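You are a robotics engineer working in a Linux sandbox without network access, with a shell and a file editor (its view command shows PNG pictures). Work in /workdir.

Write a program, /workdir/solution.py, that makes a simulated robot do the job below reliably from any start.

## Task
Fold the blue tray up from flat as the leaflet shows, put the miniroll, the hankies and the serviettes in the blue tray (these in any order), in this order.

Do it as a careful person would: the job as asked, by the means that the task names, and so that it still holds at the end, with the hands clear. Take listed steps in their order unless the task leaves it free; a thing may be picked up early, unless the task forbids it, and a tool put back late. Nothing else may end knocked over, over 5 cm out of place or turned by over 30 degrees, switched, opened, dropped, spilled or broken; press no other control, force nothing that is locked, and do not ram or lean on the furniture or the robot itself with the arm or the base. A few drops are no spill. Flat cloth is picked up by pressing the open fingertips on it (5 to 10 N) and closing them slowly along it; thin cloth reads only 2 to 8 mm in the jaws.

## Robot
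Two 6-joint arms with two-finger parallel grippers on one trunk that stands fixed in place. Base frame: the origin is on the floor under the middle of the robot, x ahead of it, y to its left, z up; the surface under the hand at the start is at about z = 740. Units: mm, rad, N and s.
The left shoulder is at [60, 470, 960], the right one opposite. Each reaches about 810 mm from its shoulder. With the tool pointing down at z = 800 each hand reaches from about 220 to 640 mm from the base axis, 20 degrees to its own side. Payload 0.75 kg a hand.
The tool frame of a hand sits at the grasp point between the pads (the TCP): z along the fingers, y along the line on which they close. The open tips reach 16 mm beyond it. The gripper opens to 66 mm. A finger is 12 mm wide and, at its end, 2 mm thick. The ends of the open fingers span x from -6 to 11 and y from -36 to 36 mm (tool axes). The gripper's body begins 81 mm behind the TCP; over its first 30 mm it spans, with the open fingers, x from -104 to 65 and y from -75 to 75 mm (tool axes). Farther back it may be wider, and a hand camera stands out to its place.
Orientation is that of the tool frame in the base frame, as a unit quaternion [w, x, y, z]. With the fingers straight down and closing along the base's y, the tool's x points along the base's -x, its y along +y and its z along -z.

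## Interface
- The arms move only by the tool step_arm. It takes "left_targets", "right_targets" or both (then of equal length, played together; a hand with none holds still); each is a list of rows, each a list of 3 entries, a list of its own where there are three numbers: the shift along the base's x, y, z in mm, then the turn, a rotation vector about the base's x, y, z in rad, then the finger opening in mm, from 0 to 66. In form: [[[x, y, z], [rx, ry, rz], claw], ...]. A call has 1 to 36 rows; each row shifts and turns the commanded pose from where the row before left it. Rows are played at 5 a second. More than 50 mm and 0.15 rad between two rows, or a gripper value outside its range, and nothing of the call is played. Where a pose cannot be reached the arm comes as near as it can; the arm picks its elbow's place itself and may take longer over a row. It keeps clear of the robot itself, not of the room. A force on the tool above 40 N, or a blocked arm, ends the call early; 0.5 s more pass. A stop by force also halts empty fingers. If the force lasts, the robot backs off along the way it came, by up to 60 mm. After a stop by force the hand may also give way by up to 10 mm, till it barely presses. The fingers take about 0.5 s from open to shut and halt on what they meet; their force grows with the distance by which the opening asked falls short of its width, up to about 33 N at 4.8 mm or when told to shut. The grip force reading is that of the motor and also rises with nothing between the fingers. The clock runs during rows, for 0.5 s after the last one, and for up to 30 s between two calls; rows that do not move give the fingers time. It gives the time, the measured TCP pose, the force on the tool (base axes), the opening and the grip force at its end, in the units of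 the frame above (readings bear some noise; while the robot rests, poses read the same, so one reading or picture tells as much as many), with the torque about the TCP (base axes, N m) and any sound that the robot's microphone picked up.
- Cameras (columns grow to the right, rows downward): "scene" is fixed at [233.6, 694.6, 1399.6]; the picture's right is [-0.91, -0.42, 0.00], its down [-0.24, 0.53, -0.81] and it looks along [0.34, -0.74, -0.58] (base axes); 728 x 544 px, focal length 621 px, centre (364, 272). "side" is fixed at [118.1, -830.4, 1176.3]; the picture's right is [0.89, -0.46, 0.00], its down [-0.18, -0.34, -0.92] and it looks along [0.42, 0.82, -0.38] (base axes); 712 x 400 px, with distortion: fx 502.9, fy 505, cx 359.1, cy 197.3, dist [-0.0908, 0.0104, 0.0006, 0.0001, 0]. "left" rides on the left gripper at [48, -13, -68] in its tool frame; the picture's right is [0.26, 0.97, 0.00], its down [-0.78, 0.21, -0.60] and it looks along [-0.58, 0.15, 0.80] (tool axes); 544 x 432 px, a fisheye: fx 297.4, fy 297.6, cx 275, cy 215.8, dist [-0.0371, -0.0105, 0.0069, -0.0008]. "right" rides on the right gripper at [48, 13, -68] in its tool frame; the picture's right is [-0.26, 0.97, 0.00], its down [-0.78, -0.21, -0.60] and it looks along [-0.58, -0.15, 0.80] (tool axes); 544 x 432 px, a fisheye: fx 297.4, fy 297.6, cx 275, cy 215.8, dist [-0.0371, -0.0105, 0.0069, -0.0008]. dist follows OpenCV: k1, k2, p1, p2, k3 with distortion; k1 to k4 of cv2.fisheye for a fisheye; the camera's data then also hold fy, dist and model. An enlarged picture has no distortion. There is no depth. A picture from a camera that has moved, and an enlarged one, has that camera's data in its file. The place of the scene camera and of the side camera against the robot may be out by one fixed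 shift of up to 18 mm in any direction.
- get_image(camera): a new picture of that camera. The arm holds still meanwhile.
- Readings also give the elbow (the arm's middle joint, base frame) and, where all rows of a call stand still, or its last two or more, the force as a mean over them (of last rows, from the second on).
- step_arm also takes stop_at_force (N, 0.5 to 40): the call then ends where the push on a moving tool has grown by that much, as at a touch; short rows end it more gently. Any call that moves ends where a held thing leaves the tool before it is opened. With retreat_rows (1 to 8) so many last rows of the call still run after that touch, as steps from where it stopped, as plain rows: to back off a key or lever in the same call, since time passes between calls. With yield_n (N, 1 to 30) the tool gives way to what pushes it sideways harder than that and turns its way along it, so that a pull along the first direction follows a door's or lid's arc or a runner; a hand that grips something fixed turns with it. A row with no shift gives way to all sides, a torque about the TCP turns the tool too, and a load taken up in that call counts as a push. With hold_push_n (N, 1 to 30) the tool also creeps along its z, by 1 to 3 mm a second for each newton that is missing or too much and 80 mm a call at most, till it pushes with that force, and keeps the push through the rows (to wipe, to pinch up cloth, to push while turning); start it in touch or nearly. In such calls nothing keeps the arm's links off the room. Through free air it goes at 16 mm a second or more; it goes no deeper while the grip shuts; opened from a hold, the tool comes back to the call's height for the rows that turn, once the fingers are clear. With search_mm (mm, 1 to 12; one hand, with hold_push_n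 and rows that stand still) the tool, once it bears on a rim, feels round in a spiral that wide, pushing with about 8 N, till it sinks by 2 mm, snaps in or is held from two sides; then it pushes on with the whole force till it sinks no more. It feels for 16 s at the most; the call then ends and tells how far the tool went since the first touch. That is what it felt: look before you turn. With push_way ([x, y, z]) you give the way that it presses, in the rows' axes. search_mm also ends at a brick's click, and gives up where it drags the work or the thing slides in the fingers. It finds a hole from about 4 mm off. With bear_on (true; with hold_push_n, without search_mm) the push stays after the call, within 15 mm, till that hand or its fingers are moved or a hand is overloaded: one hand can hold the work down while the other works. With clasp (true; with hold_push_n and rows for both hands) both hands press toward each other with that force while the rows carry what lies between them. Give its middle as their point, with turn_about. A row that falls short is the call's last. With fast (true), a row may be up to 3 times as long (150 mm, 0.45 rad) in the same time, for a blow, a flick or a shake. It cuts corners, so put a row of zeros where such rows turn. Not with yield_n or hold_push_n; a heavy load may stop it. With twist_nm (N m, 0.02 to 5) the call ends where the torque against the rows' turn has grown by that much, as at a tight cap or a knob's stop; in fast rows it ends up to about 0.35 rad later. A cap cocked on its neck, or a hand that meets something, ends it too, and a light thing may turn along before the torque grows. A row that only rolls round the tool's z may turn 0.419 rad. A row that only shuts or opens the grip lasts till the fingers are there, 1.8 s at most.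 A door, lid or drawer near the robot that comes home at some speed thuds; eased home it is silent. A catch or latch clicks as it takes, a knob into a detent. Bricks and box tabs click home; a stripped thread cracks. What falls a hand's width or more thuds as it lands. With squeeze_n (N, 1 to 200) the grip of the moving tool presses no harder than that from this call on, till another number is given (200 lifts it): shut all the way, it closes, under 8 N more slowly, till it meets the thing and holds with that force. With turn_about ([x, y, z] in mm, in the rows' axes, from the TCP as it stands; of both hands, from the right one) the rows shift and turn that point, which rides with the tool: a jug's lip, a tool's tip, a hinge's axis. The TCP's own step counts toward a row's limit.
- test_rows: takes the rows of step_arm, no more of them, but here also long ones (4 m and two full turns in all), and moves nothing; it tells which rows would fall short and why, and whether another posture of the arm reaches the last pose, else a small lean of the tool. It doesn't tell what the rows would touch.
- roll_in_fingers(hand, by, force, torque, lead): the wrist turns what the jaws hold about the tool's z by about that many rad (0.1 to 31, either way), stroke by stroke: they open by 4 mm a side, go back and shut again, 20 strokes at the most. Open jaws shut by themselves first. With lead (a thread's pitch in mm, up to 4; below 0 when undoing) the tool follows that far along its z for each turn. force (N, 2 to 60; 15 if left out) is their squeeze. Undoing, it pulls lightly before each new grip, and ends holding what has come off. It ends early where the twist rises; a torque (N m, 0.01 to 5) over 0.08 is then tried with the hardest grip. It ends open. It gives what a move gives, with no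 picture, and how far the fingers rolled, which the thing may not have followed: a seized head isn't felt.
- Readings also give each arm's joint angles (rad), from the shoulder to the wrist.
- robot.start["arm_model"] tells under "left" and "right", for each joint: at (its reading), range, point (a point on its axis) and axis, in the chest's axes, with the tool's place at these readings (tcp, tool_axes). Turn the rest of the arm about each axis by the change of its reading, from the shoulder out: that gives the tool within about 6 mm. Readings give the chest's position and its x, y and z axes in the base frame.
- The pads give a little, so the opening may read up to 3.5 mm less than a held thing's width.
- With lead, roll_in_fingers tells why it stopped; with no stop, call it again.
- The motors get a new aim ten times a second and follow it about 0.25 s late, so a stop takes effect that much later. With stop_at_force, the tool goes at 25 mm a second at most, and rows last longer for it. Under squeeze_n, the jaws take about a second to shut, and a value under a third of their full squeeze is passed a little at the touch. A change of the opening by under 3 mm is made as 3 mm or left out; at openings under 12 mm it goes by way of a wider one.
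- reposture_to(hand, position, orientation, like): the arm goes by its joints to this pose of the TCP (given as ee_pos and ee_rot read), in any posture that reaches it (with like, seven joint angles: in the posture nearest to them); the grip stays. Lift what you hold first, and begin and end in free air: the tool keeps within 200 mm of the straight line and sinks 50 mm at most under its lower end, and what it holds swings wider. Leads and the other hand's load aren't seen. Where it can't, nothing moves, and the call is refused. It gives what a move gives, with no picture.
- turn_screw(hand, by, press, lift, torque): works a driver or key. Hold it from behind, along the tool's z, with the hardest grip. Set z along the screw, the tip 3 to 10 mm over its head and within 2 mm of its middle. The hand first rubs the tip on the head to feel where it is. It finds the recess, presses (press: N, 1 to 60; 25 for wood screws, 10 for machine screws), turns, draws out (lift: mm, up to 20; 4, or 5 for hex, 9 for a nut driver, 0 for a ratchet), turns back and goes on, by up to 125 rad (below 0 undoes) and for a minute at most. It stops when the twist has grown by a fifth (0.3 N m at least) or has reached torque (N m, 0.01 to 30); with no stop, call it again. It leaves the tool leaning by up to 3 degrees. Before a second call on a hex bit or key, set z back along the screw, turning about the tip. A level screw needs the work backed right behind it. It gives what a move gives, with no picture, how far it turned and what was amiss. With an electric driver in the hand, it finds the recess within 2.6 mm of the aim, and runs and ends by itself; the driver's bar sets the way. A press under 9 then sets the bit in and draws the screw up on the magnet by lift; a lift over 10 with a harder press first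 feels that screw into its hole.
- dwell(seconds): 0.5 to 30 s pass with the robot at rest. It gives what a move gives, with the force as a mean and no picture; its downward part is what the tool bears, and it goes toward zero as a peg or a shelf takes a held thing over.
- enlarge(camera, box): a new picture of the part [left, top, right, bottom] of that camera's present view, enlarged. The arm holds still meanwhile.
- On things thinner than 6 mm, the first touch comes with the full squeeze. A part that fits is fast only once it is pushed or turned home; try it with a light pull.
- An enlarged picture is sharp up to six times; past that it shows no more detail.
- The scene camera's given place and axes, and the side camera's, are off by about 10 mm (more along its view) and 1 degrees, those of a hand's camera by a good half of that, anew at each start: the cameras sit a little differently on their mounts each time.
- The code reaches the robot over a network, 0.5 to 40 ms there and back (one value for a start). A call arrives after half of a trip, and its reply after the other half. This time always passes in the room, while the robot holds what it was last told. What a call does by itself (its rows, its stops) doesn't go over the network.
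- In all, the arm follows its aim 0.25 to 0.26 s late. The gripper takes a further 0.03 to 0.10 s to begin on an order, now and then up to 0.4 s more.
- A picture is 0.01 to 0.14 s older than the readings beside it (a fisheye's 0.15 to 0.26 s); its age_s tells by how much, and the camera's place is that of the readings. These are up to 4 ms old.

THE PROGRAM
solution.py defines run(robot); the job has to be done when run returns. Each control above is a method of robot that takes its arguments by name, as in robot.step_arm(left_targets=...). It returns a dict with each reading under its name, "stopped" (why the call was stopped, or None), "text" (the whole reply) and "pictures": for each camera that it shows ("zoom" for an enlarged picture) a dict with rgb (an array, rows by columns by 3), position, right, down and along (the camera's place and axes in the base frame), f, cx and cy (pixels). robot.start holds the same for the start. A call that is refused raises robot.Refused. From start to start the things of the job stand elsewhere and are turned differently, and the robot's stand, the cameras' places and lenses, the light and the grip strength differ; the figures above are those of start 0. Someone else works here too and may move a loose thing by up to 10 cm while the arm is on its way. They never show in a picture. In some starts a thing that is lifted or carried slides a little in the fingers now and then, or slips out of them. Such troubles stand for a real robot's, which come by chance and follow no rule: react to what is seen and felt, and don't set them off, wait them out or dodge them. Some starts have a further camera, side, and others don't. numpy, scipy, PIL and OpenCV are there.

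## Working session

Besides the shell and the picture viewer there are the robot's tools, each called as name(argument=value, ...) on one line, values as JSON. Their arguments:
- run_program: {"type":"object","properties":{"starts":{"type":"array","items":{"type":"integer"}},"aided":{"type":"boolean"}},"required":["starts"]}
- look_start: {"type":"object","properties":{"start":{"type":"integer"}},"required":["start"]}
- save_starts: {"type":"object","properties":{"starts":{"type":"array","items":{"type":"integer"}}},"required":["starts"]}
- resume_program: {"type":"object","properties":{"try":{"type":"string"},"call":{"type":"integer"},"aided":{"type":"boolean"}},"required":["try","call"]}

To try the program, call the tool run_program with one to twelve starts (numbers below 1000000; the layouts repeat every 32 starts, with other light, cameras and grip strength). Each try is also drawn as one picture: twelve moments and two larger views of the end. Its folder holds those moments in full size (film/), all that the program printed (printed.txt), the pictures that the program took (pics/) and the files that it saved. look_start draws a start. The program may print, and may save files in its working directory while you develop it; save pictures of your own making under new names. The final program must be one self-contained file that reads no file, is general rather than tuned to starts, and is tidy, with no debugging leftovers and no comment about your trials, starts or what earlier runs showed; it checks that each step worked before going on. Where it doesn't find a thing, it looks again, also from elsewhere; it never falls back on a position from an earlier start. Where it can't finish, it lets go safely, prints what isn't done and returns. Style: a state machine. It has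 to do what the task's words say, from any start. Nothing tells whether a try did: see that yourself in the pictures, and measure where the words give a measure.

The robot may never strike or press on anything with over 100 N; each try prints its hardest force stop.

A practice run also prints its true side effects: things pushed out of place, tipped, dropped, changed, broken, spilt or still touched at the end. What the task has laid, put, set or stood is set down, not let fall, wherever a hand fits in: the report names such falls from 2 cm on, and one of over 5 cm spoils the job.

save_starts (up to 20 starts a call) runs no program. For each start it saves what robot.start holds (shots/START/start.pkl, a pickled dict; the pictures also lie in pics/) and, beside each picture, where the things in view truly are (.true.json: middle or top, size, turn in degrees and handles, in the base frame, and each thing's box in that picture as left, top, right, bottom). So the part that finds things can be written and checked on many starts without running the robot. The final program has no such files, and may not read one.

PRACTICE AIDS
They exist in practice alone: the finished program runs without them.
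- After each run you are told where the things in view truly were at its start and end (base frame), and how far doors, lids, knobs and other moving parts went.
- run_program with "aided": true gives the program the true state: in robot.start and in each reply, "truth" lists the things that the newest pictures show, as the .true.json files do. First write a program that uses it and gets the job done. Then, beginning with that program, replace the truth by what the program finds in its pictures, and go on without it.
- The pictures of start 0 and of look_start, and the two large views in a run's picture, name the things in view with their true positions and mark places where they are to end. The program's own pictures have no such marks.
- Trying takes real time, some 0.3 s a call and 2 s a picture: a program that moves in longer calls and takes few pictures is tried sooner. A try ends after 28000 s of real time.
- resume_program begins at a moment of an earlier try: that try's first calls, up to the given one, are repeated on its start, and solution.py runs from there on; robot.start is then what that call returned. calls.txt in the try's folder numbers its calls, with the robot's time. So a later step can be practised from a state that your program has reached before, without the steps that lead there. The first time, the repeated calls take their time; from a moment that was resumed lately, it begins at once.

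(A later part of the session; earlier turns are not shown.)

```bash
        if self.tries[what] > limit:
            raise GiveUp(f"too many attempts at {what}")
        return self.tries[what] - 1

    # ------------------------------------------------------------ looking

    def photograph(self, names=("scene", *SIDE)):
        return [Picture(self.robot.get_image(camera=name)["pictures"][name], self.cameras[name]) for name in names]

    def view_table(self, number):
        x, y, z, lean, tilt = SURVEY_VIEWS[number % len(SURVEY_VIEWS)]
        self.hands.travel({hand: (np.array([x, side * y, TABLE + z]), posture(-X, lean, side * tilt), 66)
                           for hand, side in SIDE.items()})
        return self.photograph()

    def watch_pose(self, hand):
        """Beside the tray, out of the other hand's way, with the tray in view."""
        return self.hands.based((-60, SIDE[hand] * 215, 170), posture(-X, 0, -SIDE[hand] * 25), 66)

    def locate(self, pictures, outcomes, loose):
        """Fits each outcome (new angles of some creases) and keeps the best, the first one favoured."""
        before, found = self.tray.state.copy(), []
        changed = np.array([any(hinge in outcome for outcome in outcomes) for hinge in HINGES])
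        for outcome in outcomes:
            self.tray.state[:] = before
            for hinge, angle in outcome.items():
                self.tray[hinge] = angle
            if loose > 10:
                climb(self.tray.state, np.r_[loose, loose, loose / 200, np.zeros(len(HINGES))],
                      lambda: self.tray.overlap(pictures), 3, loyalty=150)
            doubt = np.r_[8, 8, 0.05, rad(np.where(changed, 8, 0.7))]
            Fit(self.tray, self.tray.state.copy(), doubt, pictures).run((14, 8, 4, 3))
            found.append((self.tray.overlap(pictures) + 500 * (not found), self.tray.state.copy()))
        self.tray.state[:] = max(found, key=lambda entry: entry[0])[1]
        good, bad = self.tray.agreement(pictures)
        return good > 25 and bad < 0.25 * good

    def look(self, outcomes=({},), loose=0):
        """Updates the tray and the things from new pictures; looks from elsewhere if they don't fit."""
        before = self.tray.state.copy()
        self.pictures = self.photograph()
        for number in range(len(SURVEY_VIEWS)):
            if self.locate(self.pictures, outcomes, loose):
                break
            self.tray.state[:] = before
            find_tray(self.tray, self.pictures)
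            if self.locate(self.pictures, outcomes, 30):
                break
            self.tray.state[:] = before
            self.pictures = self.view_table(number)
        else:
            raise GiveUp("the tray is not to be made out")
        for thing in self.things:
            if thing not in self.packed and (not thing.known or thing.gone_from(self.pictures)):
                thing.known = thing.find(self.pictures, self.table)

    def survey(self):
        """Finds the blank and, from its known outline, the errors of the arms and cameras."""
        number = self.count("finding the blank", 4)
        pictures = self.pictures + self.view_table(number)
        self.pictures = []
        find_tray(self.tray, pictures)
        fit = lambda reaches: Fit(self.tray, self.tray.state.copy(), np.r_[40, 40, 0.2, np.full(len(HINGES), 1e-4)],
                                  pictures, calibrating=True).run(reaches)
        fit((40, 30, 20, 12, 6))
        if self.tray.agreement(pictures)[0] < 60:
            return self.survey
        for y, z, azimuth, lean, tilt in CALIBRATION_VIEWS:
            paths = {}
            for hand, side in SIDE.items():
                R = posture(level(rad(side * azimuth)), lean, side * tilt)
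                tip = self.tray.at(0, 0, z) + [-25, side * y, 0] + R[:, 2] * [100, 100, 0]
                paths[hand] = [(self.arms[hand].reachable(tip, R, 555), R)]
            self.hands.go(paths, rest=2)
            pictures += self.photograph(SIDE)
        fit((20, 12, 6, 3, 3))
        good, bad = self.tray.agreement(pictures)
        if bad > 0.06 * good:
            return self.survey
        self.table = Table(pictures, self.tray)
        for thing in self.things:
            thing.known = thing.find(pictures[:6], self.table)
        return self.decide

    def search(self):
        """Looks round the table for things that are not where they were."""
        missing = [thing for thing in self.things if not thing.known]
        pictures = self.view_table(self.count("finding the " + missing[0].name, 10))
        for thing in missing:
            thing.known = thing.find(pictures, self.table)
        return self.decide

    # ------------------------------------------------------------ deciding

    def loose_things(self):
        return [thing for thing in self.things if thing not in self.packed]

    def phases(self):
        """What is left to do, in the leaflet's order, after breaking the creases of the flat flaps."""
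        tray, both = self.tray, (-1, 1)
        overfold = lambda sx: min(147 + 3 * self.tries["top", sx], 159)
        packing = Step("pack")
        for thing in self.loose_things():
            packing.poses += pack_step(thing, SIDE[self.hand_for(thing)],
                                       (60,) if thing.is_round else (-50, 22)).poses
        phases = [[[crease_step(("wall", sx), sy) for sy in both] for sx in both]
                  + [[crease_step(("inner", sy), sy)] for sy in both],
                  [[wall_step(sx, sy, max(tray["wall", sx], 8), overfold(sx)) for sy in both] for sx in both],
                  [[ear_step(sx, sy, max(tray["wall", sx], 80), min(tray["ear", sx, sy], 80))]
                   for sy in both for sx in both],
                  [[end_step(sy, tray["outer", sy], tray["top", sy], tray["inner", sy])] for sy in both],
                  [[packing]] if packing.poses else []]
        phases = [[job for job in phase if (job[0].kind, job[0].part) not in self.done] for phase in phases]
        return [phase for phase in phases if phase]

    def decide(self):
        """Takes the next step that has room where the tray lies; else makes room."""
        if not all(thing.known for thing in self.things):
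            return self.search
        phases = self.phases()
        if not phases:
            return self.finish
        last, dragged = self.step and self.step.hand, self.step and self.step.kind == "drag"
        room = Room(self.tray, self.table, self.loose_things() if len(phases) > 1 else [])
        steps = [step for job in phases[0] for step in job]
        self.step = max(steps, key=lambda step: min(room.here(step).min(), 0) + 0.01 * (step.hand == last))
        if room.here(self.step).min() < (-6 if dragged else 0) and not self.packed:
            self.goal, gain, in_the_way = room.choose(phases)
            if in_the_way:
                self.thing = in_the_way[0]
                return self.fetch
            if gain > room.here(self.step).min() + 3:
                self.step = room.drag()
        if self.step.kind == "pack":
            self.goal = None
            self.thing = min(self.loose_things(), key=lambda thing: (
                thing.is_round, not self.in_tray(thing), norm(thing.at() - SHOULDER[self.hand_for(thing)])))
            return self.fetch
        return self.approach

    # ------------------------------------------------------------ folding

    def approach(self):
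        """Brings the hands over their places, looks once more and holds the card down."""
        step, hands = self.step, self.hands
        self.outcomes = [{}]
        holds = {hand: pose for hand, pose in step.holds.items()
                 if step.kind == "drag" or not np.array_equal(hands.pressing.get(hand), pose[0])}
        goals = {hand: hands.based(*pose) for hand, pose in holds.items()}
        if step.hand:
            goals[step.hand] = hands.based(*step.poses[0][1:])
        hands.travel(goals)
        if holds:
            scene = lambda: np.r_[self.tray.at(0, 240, 0), self.tray.at(0, -240, 0),
                                  *(thing.at() for thing in self.things)]
            before = scene()
            self.look()
            if abs(scene() - before).max() > 15 or not all(thing.known for thing in self.things):
                self.count("reaching things that move", 12)
                return self.decide
            hands.press(holds, 6 if step.kind == "drag" else 10)
        if step.hand:
            hands.descend(step)
        return {"drag": self.drag, "crease": self.crease, "wall": self.raise_wall,
                "ear": self.fold_ear, "end": self.close_end}[step.kind]

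    def drag(self):
        self.count("sliding the tray", 16)
        self.hands.drag(self.step.holds, self.goal)
        self.hands.rise(SIDE)
        self.look(loose=25)
        return self.decide

    def crease(self):
        hinge = self.step.part
        number = self.count(f"creasing {hinge}", 8)
        self.outcomes = [{hinge: 10}]
        squeeze, force = (15, 11) if hinge[0] == "wall" else (12, 9)
        self.hands.crease(self.step, squeeze + number % 3, force + number % 3)
        return self.check

    def raise_wall(self):
        hinge = self.step.part
        self.count(f"raising {hinge}", 7)
        ears = [("ear", hinge[1], sy) for sy in (-1, 1)]
        self.outcomes = [{hinge: wall, **{ear: min(splay, self.tray[ear]) for ear in ears}}
                         for wall, splay in ((90, -25), (75, -5), (50, 0), (28, 0), (8, 0))]
        self.hands.raise_wall(self.step)
        return self.check

    def fold_ear(self):
        hinge = _, sx, _ = self.step.part
        self.count(f"folding {hinge}", 5)
        self.outcomes = [{hinge: angle, ("wall", sx): 88} for angle in (40, self.tray[hinge], 90)]
        if self.hands.fold_ear(self.step):
            self.outcomes.reverse()
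        return self.check

    def close_end(self):
        sy = self.step.part[1]
        self.count(f"closing end {sy}", 6)
        self.outcomes = [dict(zip((("outer", sy), ("top", sy), ("inner", sy)), angles))
                         for angles in ((55, 55, 55), (49, 50, 17), (43, 0, 17), (0, 0, 10), (90, 84, 96))]
        if self.hands.close_end(self.step):
            self.outcomes.reverse()
        return self.check

    def check(self):
        """Looks at what the step has done; a step that fell short stays on the list."""
        step, tray = self.step, self.tray
        self.hands.rise([step.hand])
        self.look(self.outcomes)
        angle, sy = tray[step.part], step.part[-1]
        worked = {"crease": angle > 10, "wall": angle > 84, "ear": angle > 68,
                  "end": angle > 80 and tray["outer", sy] > 80}[step.kind]
        if worked:
            self.done.add((step.kind, step.part))
        elif step.kind == "wall" and angle > 60:
            self.tries["top", step.part[1]] += 1
        elif step.kind == "wall" and angle < 20 or step.kind == "end" and tray["outer", sy] < 10 and angle < 7:
            self.done.discard(("crease", step.part))
        return self.decide

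    # ------------------------------------------------------------ packing

    def hand_for(self, thing):
        if self.in_tray(thing):
            return "left" if thing.is_round else "right"
        return min(SIDE, key=lambda hand: norm(thing.at() - SHOULDER[hand]))

    def in_tray(self, thing):
        return bool((abs(self.tray.local(thing.at())[:2]) < (WALL_HINGE, FLOOR_END)).all())

    def grasp(self, thing, hand):
        """Fingertips, level way of the hand's back and its lean for a thing; whether that is in reach."""
        back = unit((SHOULDER[hand] - thing.at()) * [1, 1, 0])
        free_to_turn = thing.is_round and thing.upright
        if not free_to_turn:
            back = level(thing.state[2]) * np.copysign(1, level(thing.state[2]) @ back)
        for lean in (12, 22, 32, 42) if free_to_turn else (12, 22):
            tip = thing.at(0, grip_height(thing) + CARD * self.in_tray(thing)) - back * 9 * np.tan(rad(lean))
            if self.arms[hand].stretch(tip, posture(back, -lean)) < REACH:
                return tip, back, lean, True
        return tip, back, lean, False

    def fetch(self):
        """Looks at the thing from close by and picks it up, or first pulls it into reach."""
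        thing, hands = self.thing, self.hands
        self.count("picking up the " + thing.name, 12)
        self.outcomes = [{}]
        hand = self.hand_for(thing)
        tip, back, lean, _ = self.grasp(thing, hand)
        R, before = posture(back, -lean), thing.at()
        hands.travel({hand: (tip - R[:, 2] * 125, R, 66), OTHER[hand]: self.watch_pose(OTHER[hand])})
        thing.known = thing.find(self.photograph([hand, "scene"]), self.table)
        if not thing.known or norm(thing.at() - before) > 25:
            return self.decide
        tip, back, lean, in_reach = self.grasp(thing, hand)
        if not in_reach:
            return self.pull
        if norm(back - unit(R[:, 0] * [1, 1, 0])) > 0.4:
            return self.decide
        hands.go({hand: [(None, None, min(thing.size[1] + (10 if self.in_tray(thing) else 16), 66))]})
        if not hands.take(hand, tip, posture(back, -lean), thing.size[1]):
            return self.recover
        self.grip = hand, back, lean
        return self.set_aside if self.goal is not None else self.set_in_tray

    def pull(self):
        thing = self.thing
        hand = self.hand_for(thing)
        way = (SHOULDER[hand] - thing.at()) * [1, 1, 0]
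        for lean in (25, 35, 45):
            tip, R = thing.at(0, thing.size[2] + 6 * np.sin(rad(lean))), posture(unit(way), -lean)
            if self.arms[hand].stretch(tip, R) < REACH:
                break
        if thing.upright or self.arms[hand].stretch(tip, R) > REACH + 20:
            raise GiveUp(f"the {thing.name} lie out of reach")
        shift = unit(way) * (norm(way) - REACH + 25)
        self.hands.travel({hand: (tip, R, 0)})
        self.hands.pull(hand, tip, R, shift)
        thing.state[:2] += shift[:2]
        return self.fetch

    def set_aside(self):
        """Puts the held thing where the folding will not reach it."""
        thing, (hand, *_) = self.thing, self.grip
        arm = self.arms[hand]
        spot = self.table.free_spot(thing, [other for other in self.things if other is not thing],
                                    [self.tray, self.tray.moved(self.goal)], SHOULDER[hand])
        start, goal = arm.tip, arm.tip + spot - thing.at()
        self.hands.carry(hand, [(start + Z * 46,), (goal + Z * 46,), (goal + Z * 10,)], 20)
        self.hands.carry(hand, [(goal - Z * 2,)], 3)
        self.hands.let_go(hand, 14)
        thing.state[:2] = spot[:2]
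        self.hands.rise([hand])
        self.look()
        return self.decide

    def slot(self, thing):
        """Where along the tray to lower a thing, and where to slide it before letting go."""
        filled = max([self.tray.local(other.hull())[:, 1].max() for other in self.packed], default=-FLOOR_END)
        half = thing.size[1] / 2
        if thing.is_round:
            return (min((filled + FLOOR_END) / 2, FLOOR_END - half - (6 if thing.upright else 17)),) * 2
        if not self.packed:
            return (half + 24 - FLOOR_END,) * 2
        snug = sum(other.size[1] for other in self.packed) + 15 + half - FLOOR_END
        return min(filled + 21 + half, FLOOR_END - 22 - half), snug

    def set_in_tray(self):
        """Carries the held thing low to the tray, looks, lifts it over the wall and sets it down."""
        thing, hands, tray = self.thing, self.hands, self.tray
        hand, back, lean = self.grip
        arm, height = self.arms[hand], grip_height(thing)

        def pose(y, above):
            way = unit((SHOULDER[hand] - tray.at(0, y, 0)) * [1, 1, 0])
            way = way if thing.is_round and thing.upright else -tray.axes[:, 0]
            return tray.at(0, y, CARD + height + above) - way * 9 * np.tan(rad(lean)), posture(way, -lean)

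        high = RIM_HEIGHT + 14
        start = np.r_[arm.tip[:2], TABLE + height + (high if self.in_tray(thing) else 45)]
        line = np.linspace(start, np.r_[pose(0, 0)[0][:2], start[2]], 60)
        outside = np.linalg.norm(np.maximum(abs(tray.local(line)[:, :2]) - (WALL_HINGE, END_HINGE), 0), axis=1) > 85
        hands.carry(hand, [(arm.reachable(start, arm.R, REACH + 10),)], 12)
        if outside.any():
            hands.carry(hand, [(line[outside][-1], pose(0, 0)[1])], 25, rest=1)
            self.look()
        lower_at, leave_at = self.slot(thing)
        hands.carry(hand, [(np.r_[arm.tip[:2], pose(0, high)[0][2]],), pose(lower_at, high)], 22, free=True)
        hands.carry(hand, [pose(lower_at, 10), pose(lower_at, 4)], 12)
        if arm.lag()[2] > 14:
            self.count("lowering the " + thing.name, 4)
            hands.carry(hand, [pose(lower_at, high)], 15, rest=1)
            thing.state[:2] = arm.tip[:2]
            self.look()
            return self.set_in_tray
        hands.carry(hand, [pose(leave_at, 3), pose(leave_at, -2)], 4)
        hands.let_go(hand)
        thing.state[:] = *tray.at(0, leave_at, 0)[:2], tray.state[2]
        return self.check_packed

    def check_packed(self):
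        """A thing counts as packed when it is seen in the tray, leaving room for the others."""
        thing, hand = self.thing, self.grip[0]
        self.hands.rise([hand])
        self.hands.travel({hand: self.hands.based((-25, SIDE[hand] * 25, 160), posture(-X, 0), 66)})
        self.look()
        for other in [*self.packed, thing]:
            other.known = other.find(self.pictures, self.table)
        self.packed = [other for other in self.packed if not other.known or self.in_tray(other)]
        filled = self.tray.local(thing.hull())[:, 1].max()
        needed = sum(other.size[1] + 6 for other in self.loose_things() if other is not thing)
        if thing.known and self.in_tray(thing) and (thing.is_round or filled + needed < FLOOR_END):
            self.packed.append(thing)
        return self.decide

    # ------------------------------------------------------------ ending

    def open_hands(self):
        """Sets down what is still held, opens both hands a little and lifts them."""
        for hand, arm in self.arms.items():
            if self.hands.body.carrying and hand == self.grip[0] and arm.width > 20:
                floor = RIM_HEIGHT if self.in_tray(self.thing) else 0
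                self.hands.body.carrying = False
                self.hands.go({hand: [(np.r_[arm.tip[:2], TABLE + grip_height(self.thing)],)]}, 6)
        self.hands.body.carrying = False
        self.hands.go({hand: [(None, None, min(max(arm.width + 10, 14), 66), NO_PUSH), (None,)]
                       for hand, arm in self.arms.items()}, squeeze_n=200)
        self.hands.rise(SIDE)

    def recover(self):
        """After a jolt, a slip or a missed grip: lets go, rises and takes stock."""
        self.open_hands()
        if self.table is None:
            return self.survey
        if self.thing and self.thing not in self.packed:
            self.thing.known = False
        self.look(self.outcomes, loose=25)
        return self.decide

    def finish(self):
        """With the hands clear, makes sure that all three things are in the tray."""
        self.hands.travel({hand: self.watch_pose(hand) for hand in SIDE})
        self.look()
        self.packed = [thing for thing in self.packed
                       if not thing.find(self.pictures, self.table) or self.in_tray(thing)]
        if self.loose_things():
            return self.decide
        print("The tray is folded; the miniroll, the hankies and the serviettes are in it.")

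    def abandon(self, reason):
        try:
            self.open_hands()
        except (Jolt, self.robot.Refused):
            pass
        folded = all(("end", ("inner", sy)) in self.done for sy in (-1, 1))
        left = ["folding the tray"] * (not folded) + ["packing the " + thing.name for thing in self.loose_things()]
        print(f"Stopped: {reason}. Not done: {', '.join(left)}.")


def run(robot):
    Job(robot).run()
E
python3 - <<'E'
s=open('/workdir/src/a_arm.py').read()
s=s.replace("import itertools\n","import collections\nimport itertools\n")
open('/workdir/src/a_arm.py','w').write(s)
s=open('/workdir/src/b_see.py').read()
s=s.replace("calibrating=False, touches=()):\n        self.tray, self.pictures, self.touches = tray, pictures, touches","calibrating=False):\n        self.tray, self.pictures = tray, pictures")
s=s.replace('''so are the errors of the arms and cameras. A `touch` is an arm,
    its read joint angles and the height at which its fingertips truly were.''','so are the errors of the arms and cameras.')
i=s.index("    def fingertip_terms"); j=s.index("    def run(self, reaches)")
s=s[:i]+'''    def arm_terms(self):
        """The fingertips are never far from where they are read."""
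        doubt = np.array([5, 5, 3.0])
        for arm in self.arms:
            read = np.array([400, SIDE[arm.name] * 120, TABLE])
            tcp, R, axes, pivots = arm.chain(arm.solve(read + FINGERTIP, posture(-X)) + arm.offset)
            tip = tcp + R @ FINGERTIP
            yield self.rows((arm.offset, np.cross(axes, tip - pivots).T)) / doubt[:, None], (tip - read) / doubt

'''+s[j:]
s=s.replace("        self.spread = self.doubt\n","")
s=s.replace('''                covariance = np.linalg.inv(J.T @ J + np.eye(len(prior)))
                step = -covariance @ (J.T @ error + prior) * self.doubt''','''                step = -np.linalg.solve(J.T @ J + np.eye(len(prior)), J.T @ error + prior) * self.doubt''')
s=s.replace('''        self.spread = np.sqrt(np.diag(covariance)) * self.doubt
        return self
''','')
open('/workdir/src/b_see.py','w').write(s)
s=open('/workdir/src/c_things.py').read()
s=s.replace("        self.known |= score > 0\n","")
s=s.replace('''    def fit(self, pictures, spread):''','''    def gone_from(self, pictures):
        """Whether bare table shows where it was."""
        wood, whole = sum(self.covered(picture, (picture.wood, np.ones(picture.shape, bool))) for picture in pictures)
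        return wood > max(0.33 * whole, 1500)

    def fit(self, pictures, spread):''')
s+='''
    def free_spot(self, thing, others, trays, shoulder):
        """A bare spot within easy reach, far from the tray's places and near the thing."""
        away = lambda point: np.linalg.norm((MAP - point)[..., :2], axis=-1)
        room = np.min([ndimage.distance_transform_edt(self.seen) * CELL - 70, MAP[..., 0] - self.edge - 75,
                       540 - away(shoulder), away(shoulder) - 280, *(away(other.at()) - 135 for other in others)], 0)
        apart = np.min([away(tray.at(0, y, 0)) for tray in trays for y in (-200, 0, 200)], 0)
        score = 10 * np.minimum(room, 0) + np.minimum(apart, 240) - 0.2 * away(thing.at())
        return MAP.reshape(-1, 3)[score.argmax()]
'''
open('/workdir/src/c_things.py','w').write(s)
E
cat > dev/wrap.py <<'E'


# ======== development wrapper
import pickle, base64, traceback, time as _time, sys as _sys
np.set_printoptions(precision=1, suppress=True, linewidth=250, floatmode='fixed', sign=' ')
RESUME = None
STOP_AT = None
_NAMES = {('wall', -1): 'front wall', ('wall', 1): 'back wall'}
for _sy, _s in ((1, 'left'), (-1, 'right')):
    _NAMES |= {('ear', -1, _sy): _s + ' front ear', ('ear', 1, _sy): _s + ' back ear', ('outer', _sy): _s + ' outer wall', ('top', _sy): _s + ' wall top', ('inner', _sy): _s + ' inner wall'}
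class Spy:
    def __init__(s, robot):
        s.r = robot; s.start = robot.start; s.Refused = robot.Refused; s.n = 0; s.T = {}; s.t = 0; s.job = None; s.fresh = set(); s.f = open('log.txt', 'w', buffering=1); s.note(robot.start); s.npic = 0
    def log(s, *a): print(*a, file=s.f)
    def note(s, r):
        s.t = r.get('t', s.t); s.fresh = set()
        for t in r.get('truth') or []: s.T[t['name']] = t; s.fresh.add(t['name'])
        extra = [l for l in r.get('text', '').split('\n') if l and not l.startswith(('left_', 'right_', 't:', 'chest', 'left joints', 'right joints', 'stops so far'))]
        if extra and 'left_ee_pos' in r and s.n: s.log('     !!', ' | '.join(extra)[:300])
        return r
    def step_arm(s, **k): s.n += 1; return s.note(s.r.step_arm(**k))
    def dwell(s, **k): s.n += 1; return s.note(s.r.dwell(**k))
    def get_image(s, **k): s.n += 1; s.npic += 1; return s.note(s.r.get_image(**k))
    def angles(s, belief=None):
        o = ''
        for h, n in _NAMES.items():
            t = s.T.get('blue tray ' + n); a = t['now'] if t else 0; b = belief[h] if belief else 0
            if abs(a) > 1.5 or abs(b) > 1.5: o += ' ' + ''.join(x[0] for x in n.split()) + '=%.0f' % a + ('/%.0f' % b if belief else '')
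        return o
def run(robot):
    spy = Spy(robot)
    if RESUME:
        job = Job.__new__(Job); spy.n, spy.T, d = pickle.loads(base64.b64decode(RESUME)); job.__dict__ = d
        job.robot = job.hands.body.robot = spy; job.hands.go = job.hands.body.go; job.survey = job.decide; job.hands.body.take(robot.start) if 'left_ee_pos' in robot.start else 0
    else: job = Job(spy)
    body = job.hands.body; go0 = body.go; w0 = _time.time()
    def go(paths, *a, **k):
        try: go0(paths, *a, **k)
        finally:
            f = _sys._getframe(1)
            while f.f_code.co_name in ('<lambda>', 'follow', 'carry'): f = f.f_back
            A = job.tray.axes; o = '   %3d t%.0f %s' % (spy.n, spy.t, f.f_code.co_name)
            for h in paths:
                m = job.arms[h]; o += ' %s%s lag%s r%.1f F%s q%.1f w%.1f' % (h[0], job.tray.local(m.where()), m.lag() @ A, deg(norm(turn_of(m.axes() @ m.R.T))), np.round(m.force @ A).astype(int), norm(m.torque), m.width)
            spy.log(o + (spy.angles() if f.f_code.co_name in ('crease', 'raise_wall', 'fold_ear', 'close_end') else ''))
    job.hands.go = go
    def report():
        t = spy.T.get('blue tray'); s = job.tray.state; o = '  SEE tray %s' % (s[:3] * [1, 1, 57.3])
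        if t: o += ' err %s' % np.r_[s[:2] - t['centre'][:2], wrapped(deg(s[2]) - t['yaw'] - 90, 180)]
        o += spy.angles(job.tray)
        if job.pictures: o += ' agree %s' % [tuple(map(int, job.tray.agreement([p]))) for p in job.pictures[:3]]
        for k in job.things:
            t = spy.T.get(k.name); o += ' | %s%s' % (k.name[0], '' if k.known else '?') + ('%s' % np.round(k.state[:2] - t['centre'][:2]).astype(int) if t else '%s' % np.round(k.state[:2])) + ('' if k.size == k.rests[0] else 'R')
        spy.log(o)
    look0 = job.look; nlook = [0]
    def look(*a, **k):
        before = job.tray.state.copy(); th = [(t.state.copy(), t.size, t.known) for t in job.things]
        try: look0(*a, **k)
        finally:
            report(); pickle.dump((before, a, k, job.tray.state.copy(), dict(spy.T), [(p.data, p.camera, p.q) for p in job.pictures], th), open('look_%03d.pkl' % spy.n, 'wb'))
    job.look = look
    enter0 = job.enter
    def enter(state):
        name = state.__name__; st = job.step
        spy.log('%d t%.0f w%.0f STATE %s' % (spy.n, spy.t, _time.time() - w0, name), (st.kind, st.part, st.hand) if st and name == 'approach' else '', job.goal * [1, 1, 57.3] if name == 'drag' else '', job.thing.name if name == 'fetch' else '')
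        if name == 'decide':
            d = {k: v for k, v in job.__dict__.items() if k not in ('robot', 'look', 'enter', 'survey')}; d['pictures'] = []; d['step'] = Step(st.kind, st.part, st.hand) if st else None
            body.robot = None; job.hands.go = None
            open('ck_%03d.txt' % spy.n, 'w').write(base64.b64encode(pickle.dumps((spy.n, spy.T, d))).decode()); body.robot = spy; job.hands.go = go
        if STOP_AT and STOP_AT(job, name, spy): raise GiveUp('development stop')
        nxt = enter0(state)
        if name == 'survey':
            report()
            for h, m in job.arms.items(): spy.log('  cal', h, deg(m.offset), job.cameras[h].error[:3])
            spy.log('  edge', job.table and job.table.edge)
        if name == 'fetch': report()
        return nxt
    job.enter = enter
    try: job.run()
    except Exception: spy.log(traceback.format_exc()); print(traceback.format_exc()[-900:])
    print('t', spy.t, 'calls', spy.n, 'pics', spy.npic, {k: v for k, v in job.tries.items() if v > 1})
E
cat > dev/b.sh <<'E'
#!/bin/bash
# b.sh final | b.sh [STOP_AT lambda] [checkpoint file]
cd /workdir; cat src/*.py > solution.py
if [ "$1" != final ]; then
  cat dev/wrap.py >> solution.py
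  [ -n "$1" ] && echo "STOP_AT = lambda job, name, spy: $1" >> solution.py
  [ -n "$2" ] && echo "RESUME = '$(cat $2)'" >> solution.py
fi
python3 -c "import ast;ast.parse(open('solution.py').read())" && wc -l solution.py
E
cat > dev/l.sh <<'E'
#!/bin/bash
# l.sh [run-prefix] : path of log
cd /workdir; if [ -n "$1" ]; then ls -d runs/$1* | tail -1; else ls -dt runs/* | head -1; fi
E
chmod +x dev/*.sh; dev/b.sh; python3 -m pyflakes solution.py 2>/dev/null | head
```

```text
1753 solution.py
```

```bash
cd /workdir; ls; wc -l src/*
```

```text
dev
my
pics
runs
shots
solution.py
src
start0
  266 src/a_arm.py
  365 src/b_see.py
  133 src/c_things.py
  276 src/d_steps.py
  176 src/e_hands.py
  456 src/f_job.py
 1672 total
```

```bash
cd /workdir; cat src/a_arm.py
```

```text
"""Folds a card tray up from its flat blank and packs a roll and two packs into it.

Lengths are in mm and forces in N; angles are in degrees where poses of the job are
named and in radians inside the kinematics. The tray's own axes are X across it (away
from the robot) and Y along it (to the left).
"""
import collections
import itertools

import cv2
import numpy as np
from scipy import ndimage
from scipy.spatial.transform import Rotation

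rad, deg = np.radians, np.degrees
X, Y, Z = np.eye(3)
NO_PUSH = np.zeros(3)
TABLE = 740.0
SIDE = {"left": 1, "right": -1}
OTHER = {"left": "right", "right": "left"}
HAND_AT = {1: "left", -1: "right"}


# ---------------------------------------------------------------- geometry

def norm(v):
    return float(np.linalg.norm(v))


def unit(v):
    return np.asarray(v, float) / max(norm(v), 1e-9)


def turn(v):
    """Rotation matrix of a rotation vector."""
    return cv2.Rodrigues(np.asarray(v, float))[0]


def turn_of(R):
    return Rotation.from_matrix(R).as_rotvec()


def level(angle):
    """Level unit vector at an angle from the x axis."""
    return np.array([np.cos(angle), np.sin(angle), 0.0])


def wrapped(angle, period):
    return (angle + period / 2) % period - period / 2


def posture(back, lean=0.0, tilt=0.0):
    """Hand pointing down with its x axis along the level direction `back`; the fingers
    swing by `lean` degrees toward that axis and by `tilt` degrees along the jaws' line."""
    return np.c_[back, np.cross(-Z, back), -Z] @ turn(-X * rad(tilt)) @ turn(Y * rad(lean))


# ---------------------------------------------------------------- arms

JOINTS = [0, 1, 3, 4, 5, 6]
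UPPER_ARM, FOREARM, WRIST_TO_TCP, CRANK = 305.9, 300.0, 199.8, 0.1974
TOOL_AXES = np.array([[0, 0, 1], [0, 1, 0], [-1, 0, 0.0]])
STIFFNESS = np.array([60, 140, 170, 15, 30, 10.0])
FINGERTIP = np.array([0, 0, 16.0])
WRIST_TO_TIP = WRIST_TO_TCP + FINGERTIP[2]
REACH = 583.0
SHOULDER = {name: np.array([60, 470 * side, 960.0]) for name, side in SIDE.items()}


class Arm:
    """One arm: its kinematics, its errors as far as known, and the plan it follows.

    Plans are made for the true hand. `offset` (true minus read joint angles) and a model
    of how the soft joints come to rest off their aim turn them into commands.
    """

    def __init__(self, name, reading):
        self.name = name
        self.mirror = -SIDE[name]
        self.shoulder = SHOULDER[name]
        self.offset = np.zeros(6)
        self.point = FINGERTIP
        self.jaws = min(reading[name + "_grip_width"], 66)
        self.read(reading)
        self.restart()
        self.sent = self.chain(self.read_q - self.give())[:2]

    def chain(self, q):
        """TCP, tool axes, joint axes and a point on each joint's axis."""
        m = self.mirror
        A = turn(Z * m * q[0])
        elbow = self.shoulder + A @ turn(Y * (q[1] + CRANK)) @ Z * UPPER_ARM
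        B = A @ turn(Y * (q[1] + q[2] - np.pi / 2))
        wrist = elbow + B[:, 0] * FOREARM
        C = B @ turn(X * m * q[3])
        D = C @ turn(Y * q[4])
        R = D @ turn(X * m * q[5]) @ TOOL_AXES
        axes = np.array([m * Z, A[:, 1], A[:, 1], m * B[:, 0], C[:, 1], m * D[:, 0]])
        points = np.array([self.shoulder, self.shoulder, elbow, wrist, wrist, wrist])
        return wrist + R[:, 2] * WRIST_TO_TCP, R, axes, points

    def solve(self, tcp, R, near=None):
        """Joint angles for a pose of the TCP, the wrist's nearest to `near`."""
        w = tcp - R[:, 2] * WRIST_TO_TCP - self.shoulder
        d = min(norm(w), UPPER_ARM + FOREARM - 0.01)
        pan = np.arctan2(w[1], w[0])
        lift = np.arctan2(np.hypot(w[0], w[1]), w[2]) - np.arccos(
            (UPPER_ARM ** 2 + d * d - FOREARM ** 2) / (2 * UPPER_ARM * d))
        bend = np.arccos((d * d - UPPER_ARM ** 2 - FOREARM ** 2) / (2 * UPPER_ARM * FOREARM))
        M = (turn(Z * pan) @ turn(Y * (lift + bend - np.pi / 2))).T @ R @ TOOL_AXES.T
        m = self.mirror
        q = np.array([m * pan, lift - CRANK, bend + CRANK, m * np.arctan2(M[1, 0], -M[2, 0]),
                      np.arccos(np.clip(M[0, 0], -1, 1)), m * np.arctan2(M[0, 1], M[0, 2])])
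        if near is None:
            return q
        options = [q, q * [1, 1, 1, 1, -1, 1] + [0, 0, 0, np.pi, 0, np.pi]]
        for option in options:
            option[3:] = near[3:] + wrapped(option[3:] - near[3:], 2 * np.pi)
        return min(options, key=lambda option: abs(option - near).sum())

    def reachable(self, tip, R, reach=REACH):
        """The place nearest to `tip`, at its height, that the fingertips reach with ease."""
        w = tip - R[:, 2] * WRIST_TO_TIP - self.shoulder
        excess = np.hypot(w[0], w[1]) - np.sqrt(reach ** 2 - w[2] ** 2)
        return tip - unit(w * [1, 1, 0]) * max(excess, 0)

    def read(self, reading):
        w, x, y, z = reading[self.name + "_ee_rot"]
        self.read_pose = (np.array(reading[self.name + "_ee_pos"]),
                          Rotation.from_quat([x, y, z, w]).as_matrix())
        self.read_q = self.solve(*self.read_pose, np.array(reading[self.name + "_joint angles"])[JOINTS])
        self.force = np.array(reading[self.name + "_contact_force"])
        self.torque = np.array(reading[self.name + "_ft_torque"])
        self.width = reading[self.name + "_grip_width"]
        self.grip_force = reading[self.name + "_finger_force"]

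    def where(self, point=None):
        """Where a point of the hand (the working point, if none is given) truly is."""
        tcp, R = self.chain(self.read_q + self.offset)[:2]
        return tcp + R @ (self.point if point is None else point)

    def axes(self):
        return self.chain(self.read_q + self.offset)[1]

    def lag(self):
        return self.where() - self.tip

    def stretch(self, tip, R):
        """Distance from the shoulder to the wrist at a pose of the fingertips."""
        return norm(tip - R[:, 2] * WRIST_TO_TIP - self.shoulder)

    def restart(self):
        """Plans on from the measured pose, which the robot commands after a stop."""
        self.sent = self.read_pose
        self.q = self.read_q + self.offset
        self.tip, self.R = self.where(), self.axes()
        self.push = NO_PUSH
        self.heading = np.zeros(6)

    def work_with(self, point):
        """Makes another point of the hand the one that waypoints place."""
        self.tip = self.tip + self.R @ (point - self.point)
        self.point = np.array(point, float)

    def give(self):
        """How far the joints rest from their aim: by weight, friction and the planned push."""
        tcp, R, axes, points = self.chain(self.q)
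        torque = lambda at, force: np.cross(axes, at - points) @ force / 1000
        weight = (torque(points[2], -2.8 * Z) * [1, 1, 0, 0, 0, 0] + torque(points[3], -2.5 * Z)
                  + torque(tcp + R @ [-15, 0, -115], -2.1 * Z))
        play = np.array([1.7, 7.6 * abs(weight[1]), 6.5, 2, 3, 2]) * 1e-3
        return (weight - torque(self.tip, self.push)) / STIFFNESS - play * self.heading

    def plan(self, waypoints, speed, rate):
        """Cuts waypoints (tip, axes, jaws, push; None keeps a value) into rows."""
        now, steps = [self.tip, self.R, self.jaws, self.push], []
        for waypoint in waypoints:
            goal = [old if new is None else new
                    for old, new in itertools.zip_longest(now, waypoint)]
            shift, swing, gain = goal[0] - now[0], turn_of(goal[1] @ now[1].T), goal[3] - now[3]
            count = max(1, norm(shift) / speed, norm(swing) / rate, norm(gain) / 3)
            by_joints = norm(swing) > 0.6
            if by_joints:
                begin = self.solve(now[0] - now[1] @ self.point, now[1], None if steps else self.q)
                change = self.solve(goal[0] - goal[1] @ self.point, goal[1]) - begin
                count = max(count, norm(change[3:]) / rate)
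            count = int(np.ceil(count))
            for part in np.arange(1, count + 1) / count:
                R = self.chain(begin + change * part)[1] if by_joints else turn(swing * part) @ now[1]
                jaws = goal[2] if min(now[2], goal[2]) < 12 else round(now[2] + (goal[2] - now[2]) * part)
                steps.append((now[0] + shift * part, R, jaws, now[3] + gain * part))
            now = goal
        return steps

    def row(self, step):
        self.tip, self.R, self.jaws, self.push = step
        q = self.solve(self.tip - self.R @ self.point, self.R, self.q)
        self.heading = np.clip(self.heading + (q - self.q) / 0.002, -1, 1)
        self.q = q
        tcp, R = self.chain(q - self.offset - self.give())[:2]
        shift, swing = tcp - self.sent[0], turn_of(R @ self.sent[1].T)
        shift = unit(shift) * min(norm(shift), 49.5)
        swing = unit(swing) * min(norm(swing), 0.149)
        self.sent = self.sent[0] + shift, turn(swing) @ self.sent[1]
        return [shift.tolist(), swing.tolist(), float(self.jaws)]

    def learn(self):
        """At rest in free air: takes most of the miss into the next commands."""
        tcp, R = self.chain(self.q - self.offset)[:2]
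        self.sent = (self.sent[0] + 0.6 * (self.read_pose[0] - tcp),
                     turn(0.6 * turn_of(self.read_pose[1] @ R.T)) @ self.sent[1])


class Jolt(Exception):
    """A move was cut short, by the force limit or by a carried thing slipping out."""


class Body:
    """Both arms, moved together along waypoints."""

    def __init__(self, robot):
        self.robot = robot
        self.arms = {name: Arm(name, robot.start) for name in SIDE}
        self.clicks = 0
        self.carrying = False

    def take(self, reply):
        for arm in self.arms.values():
            arm.read(reply)
        self.clicks += sum(line.count("click") for line in reply["text"].split("\n") if "heard" in line)

    def go(self, paths, speed=35, rate=0.14, rest=0, free=False, **options):
        """Follows the waypoints of each hand in `paths`, `speed` mm and `rate` rad a row."""
        plans = {name: self.arms[name].plan(path, speed, rate) for name, path in paths.items()}
        length = max(map(len, plans.values())) + rest
        for plan in plans.values():
            plan += plan[-1:] * (length - len(plan))
        done = 0
        while done < length:
            rows = {name + "_targets": [self.arms[name].row(step) for step in plan[done:done + 36]]
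                    for name, plan in plans.items()}
            reply = self.robot.step_arm(**rows, **options)
            self.take(reply)
            slipped = "left the tool" in reply["text"]
            if reply["stopped"] and not slipped:
                for arm in self.arms.values():
                    arm.restart()
                raise Jolt(reply["stopped"])
            reached = done + 36
            for name, plan in plans.items():
                arm = self.arms[name]
                if reply["stopped"] or name + " hand out of reach" in reply["text"]:
                    arm.restart()
                    free = False
                if reply["stopped"]:
                    gaps = [norm(tip - arm.tip) + 100 * norm(R - arm.R) for tip, R, *_ in plan[done:done + 36]]
                    reached = min(reached, done + 1 + int(np.argmin(gaps)))
            if slipped and self.carrying:
                raise Jolt(reply["stopped"])
            done = reached
        if free:
            for name in plans:
                self.arms[name].learn()

    def dwell(self, seconds):
        self.take(self.robot.dwell(seconds=seconds))
```

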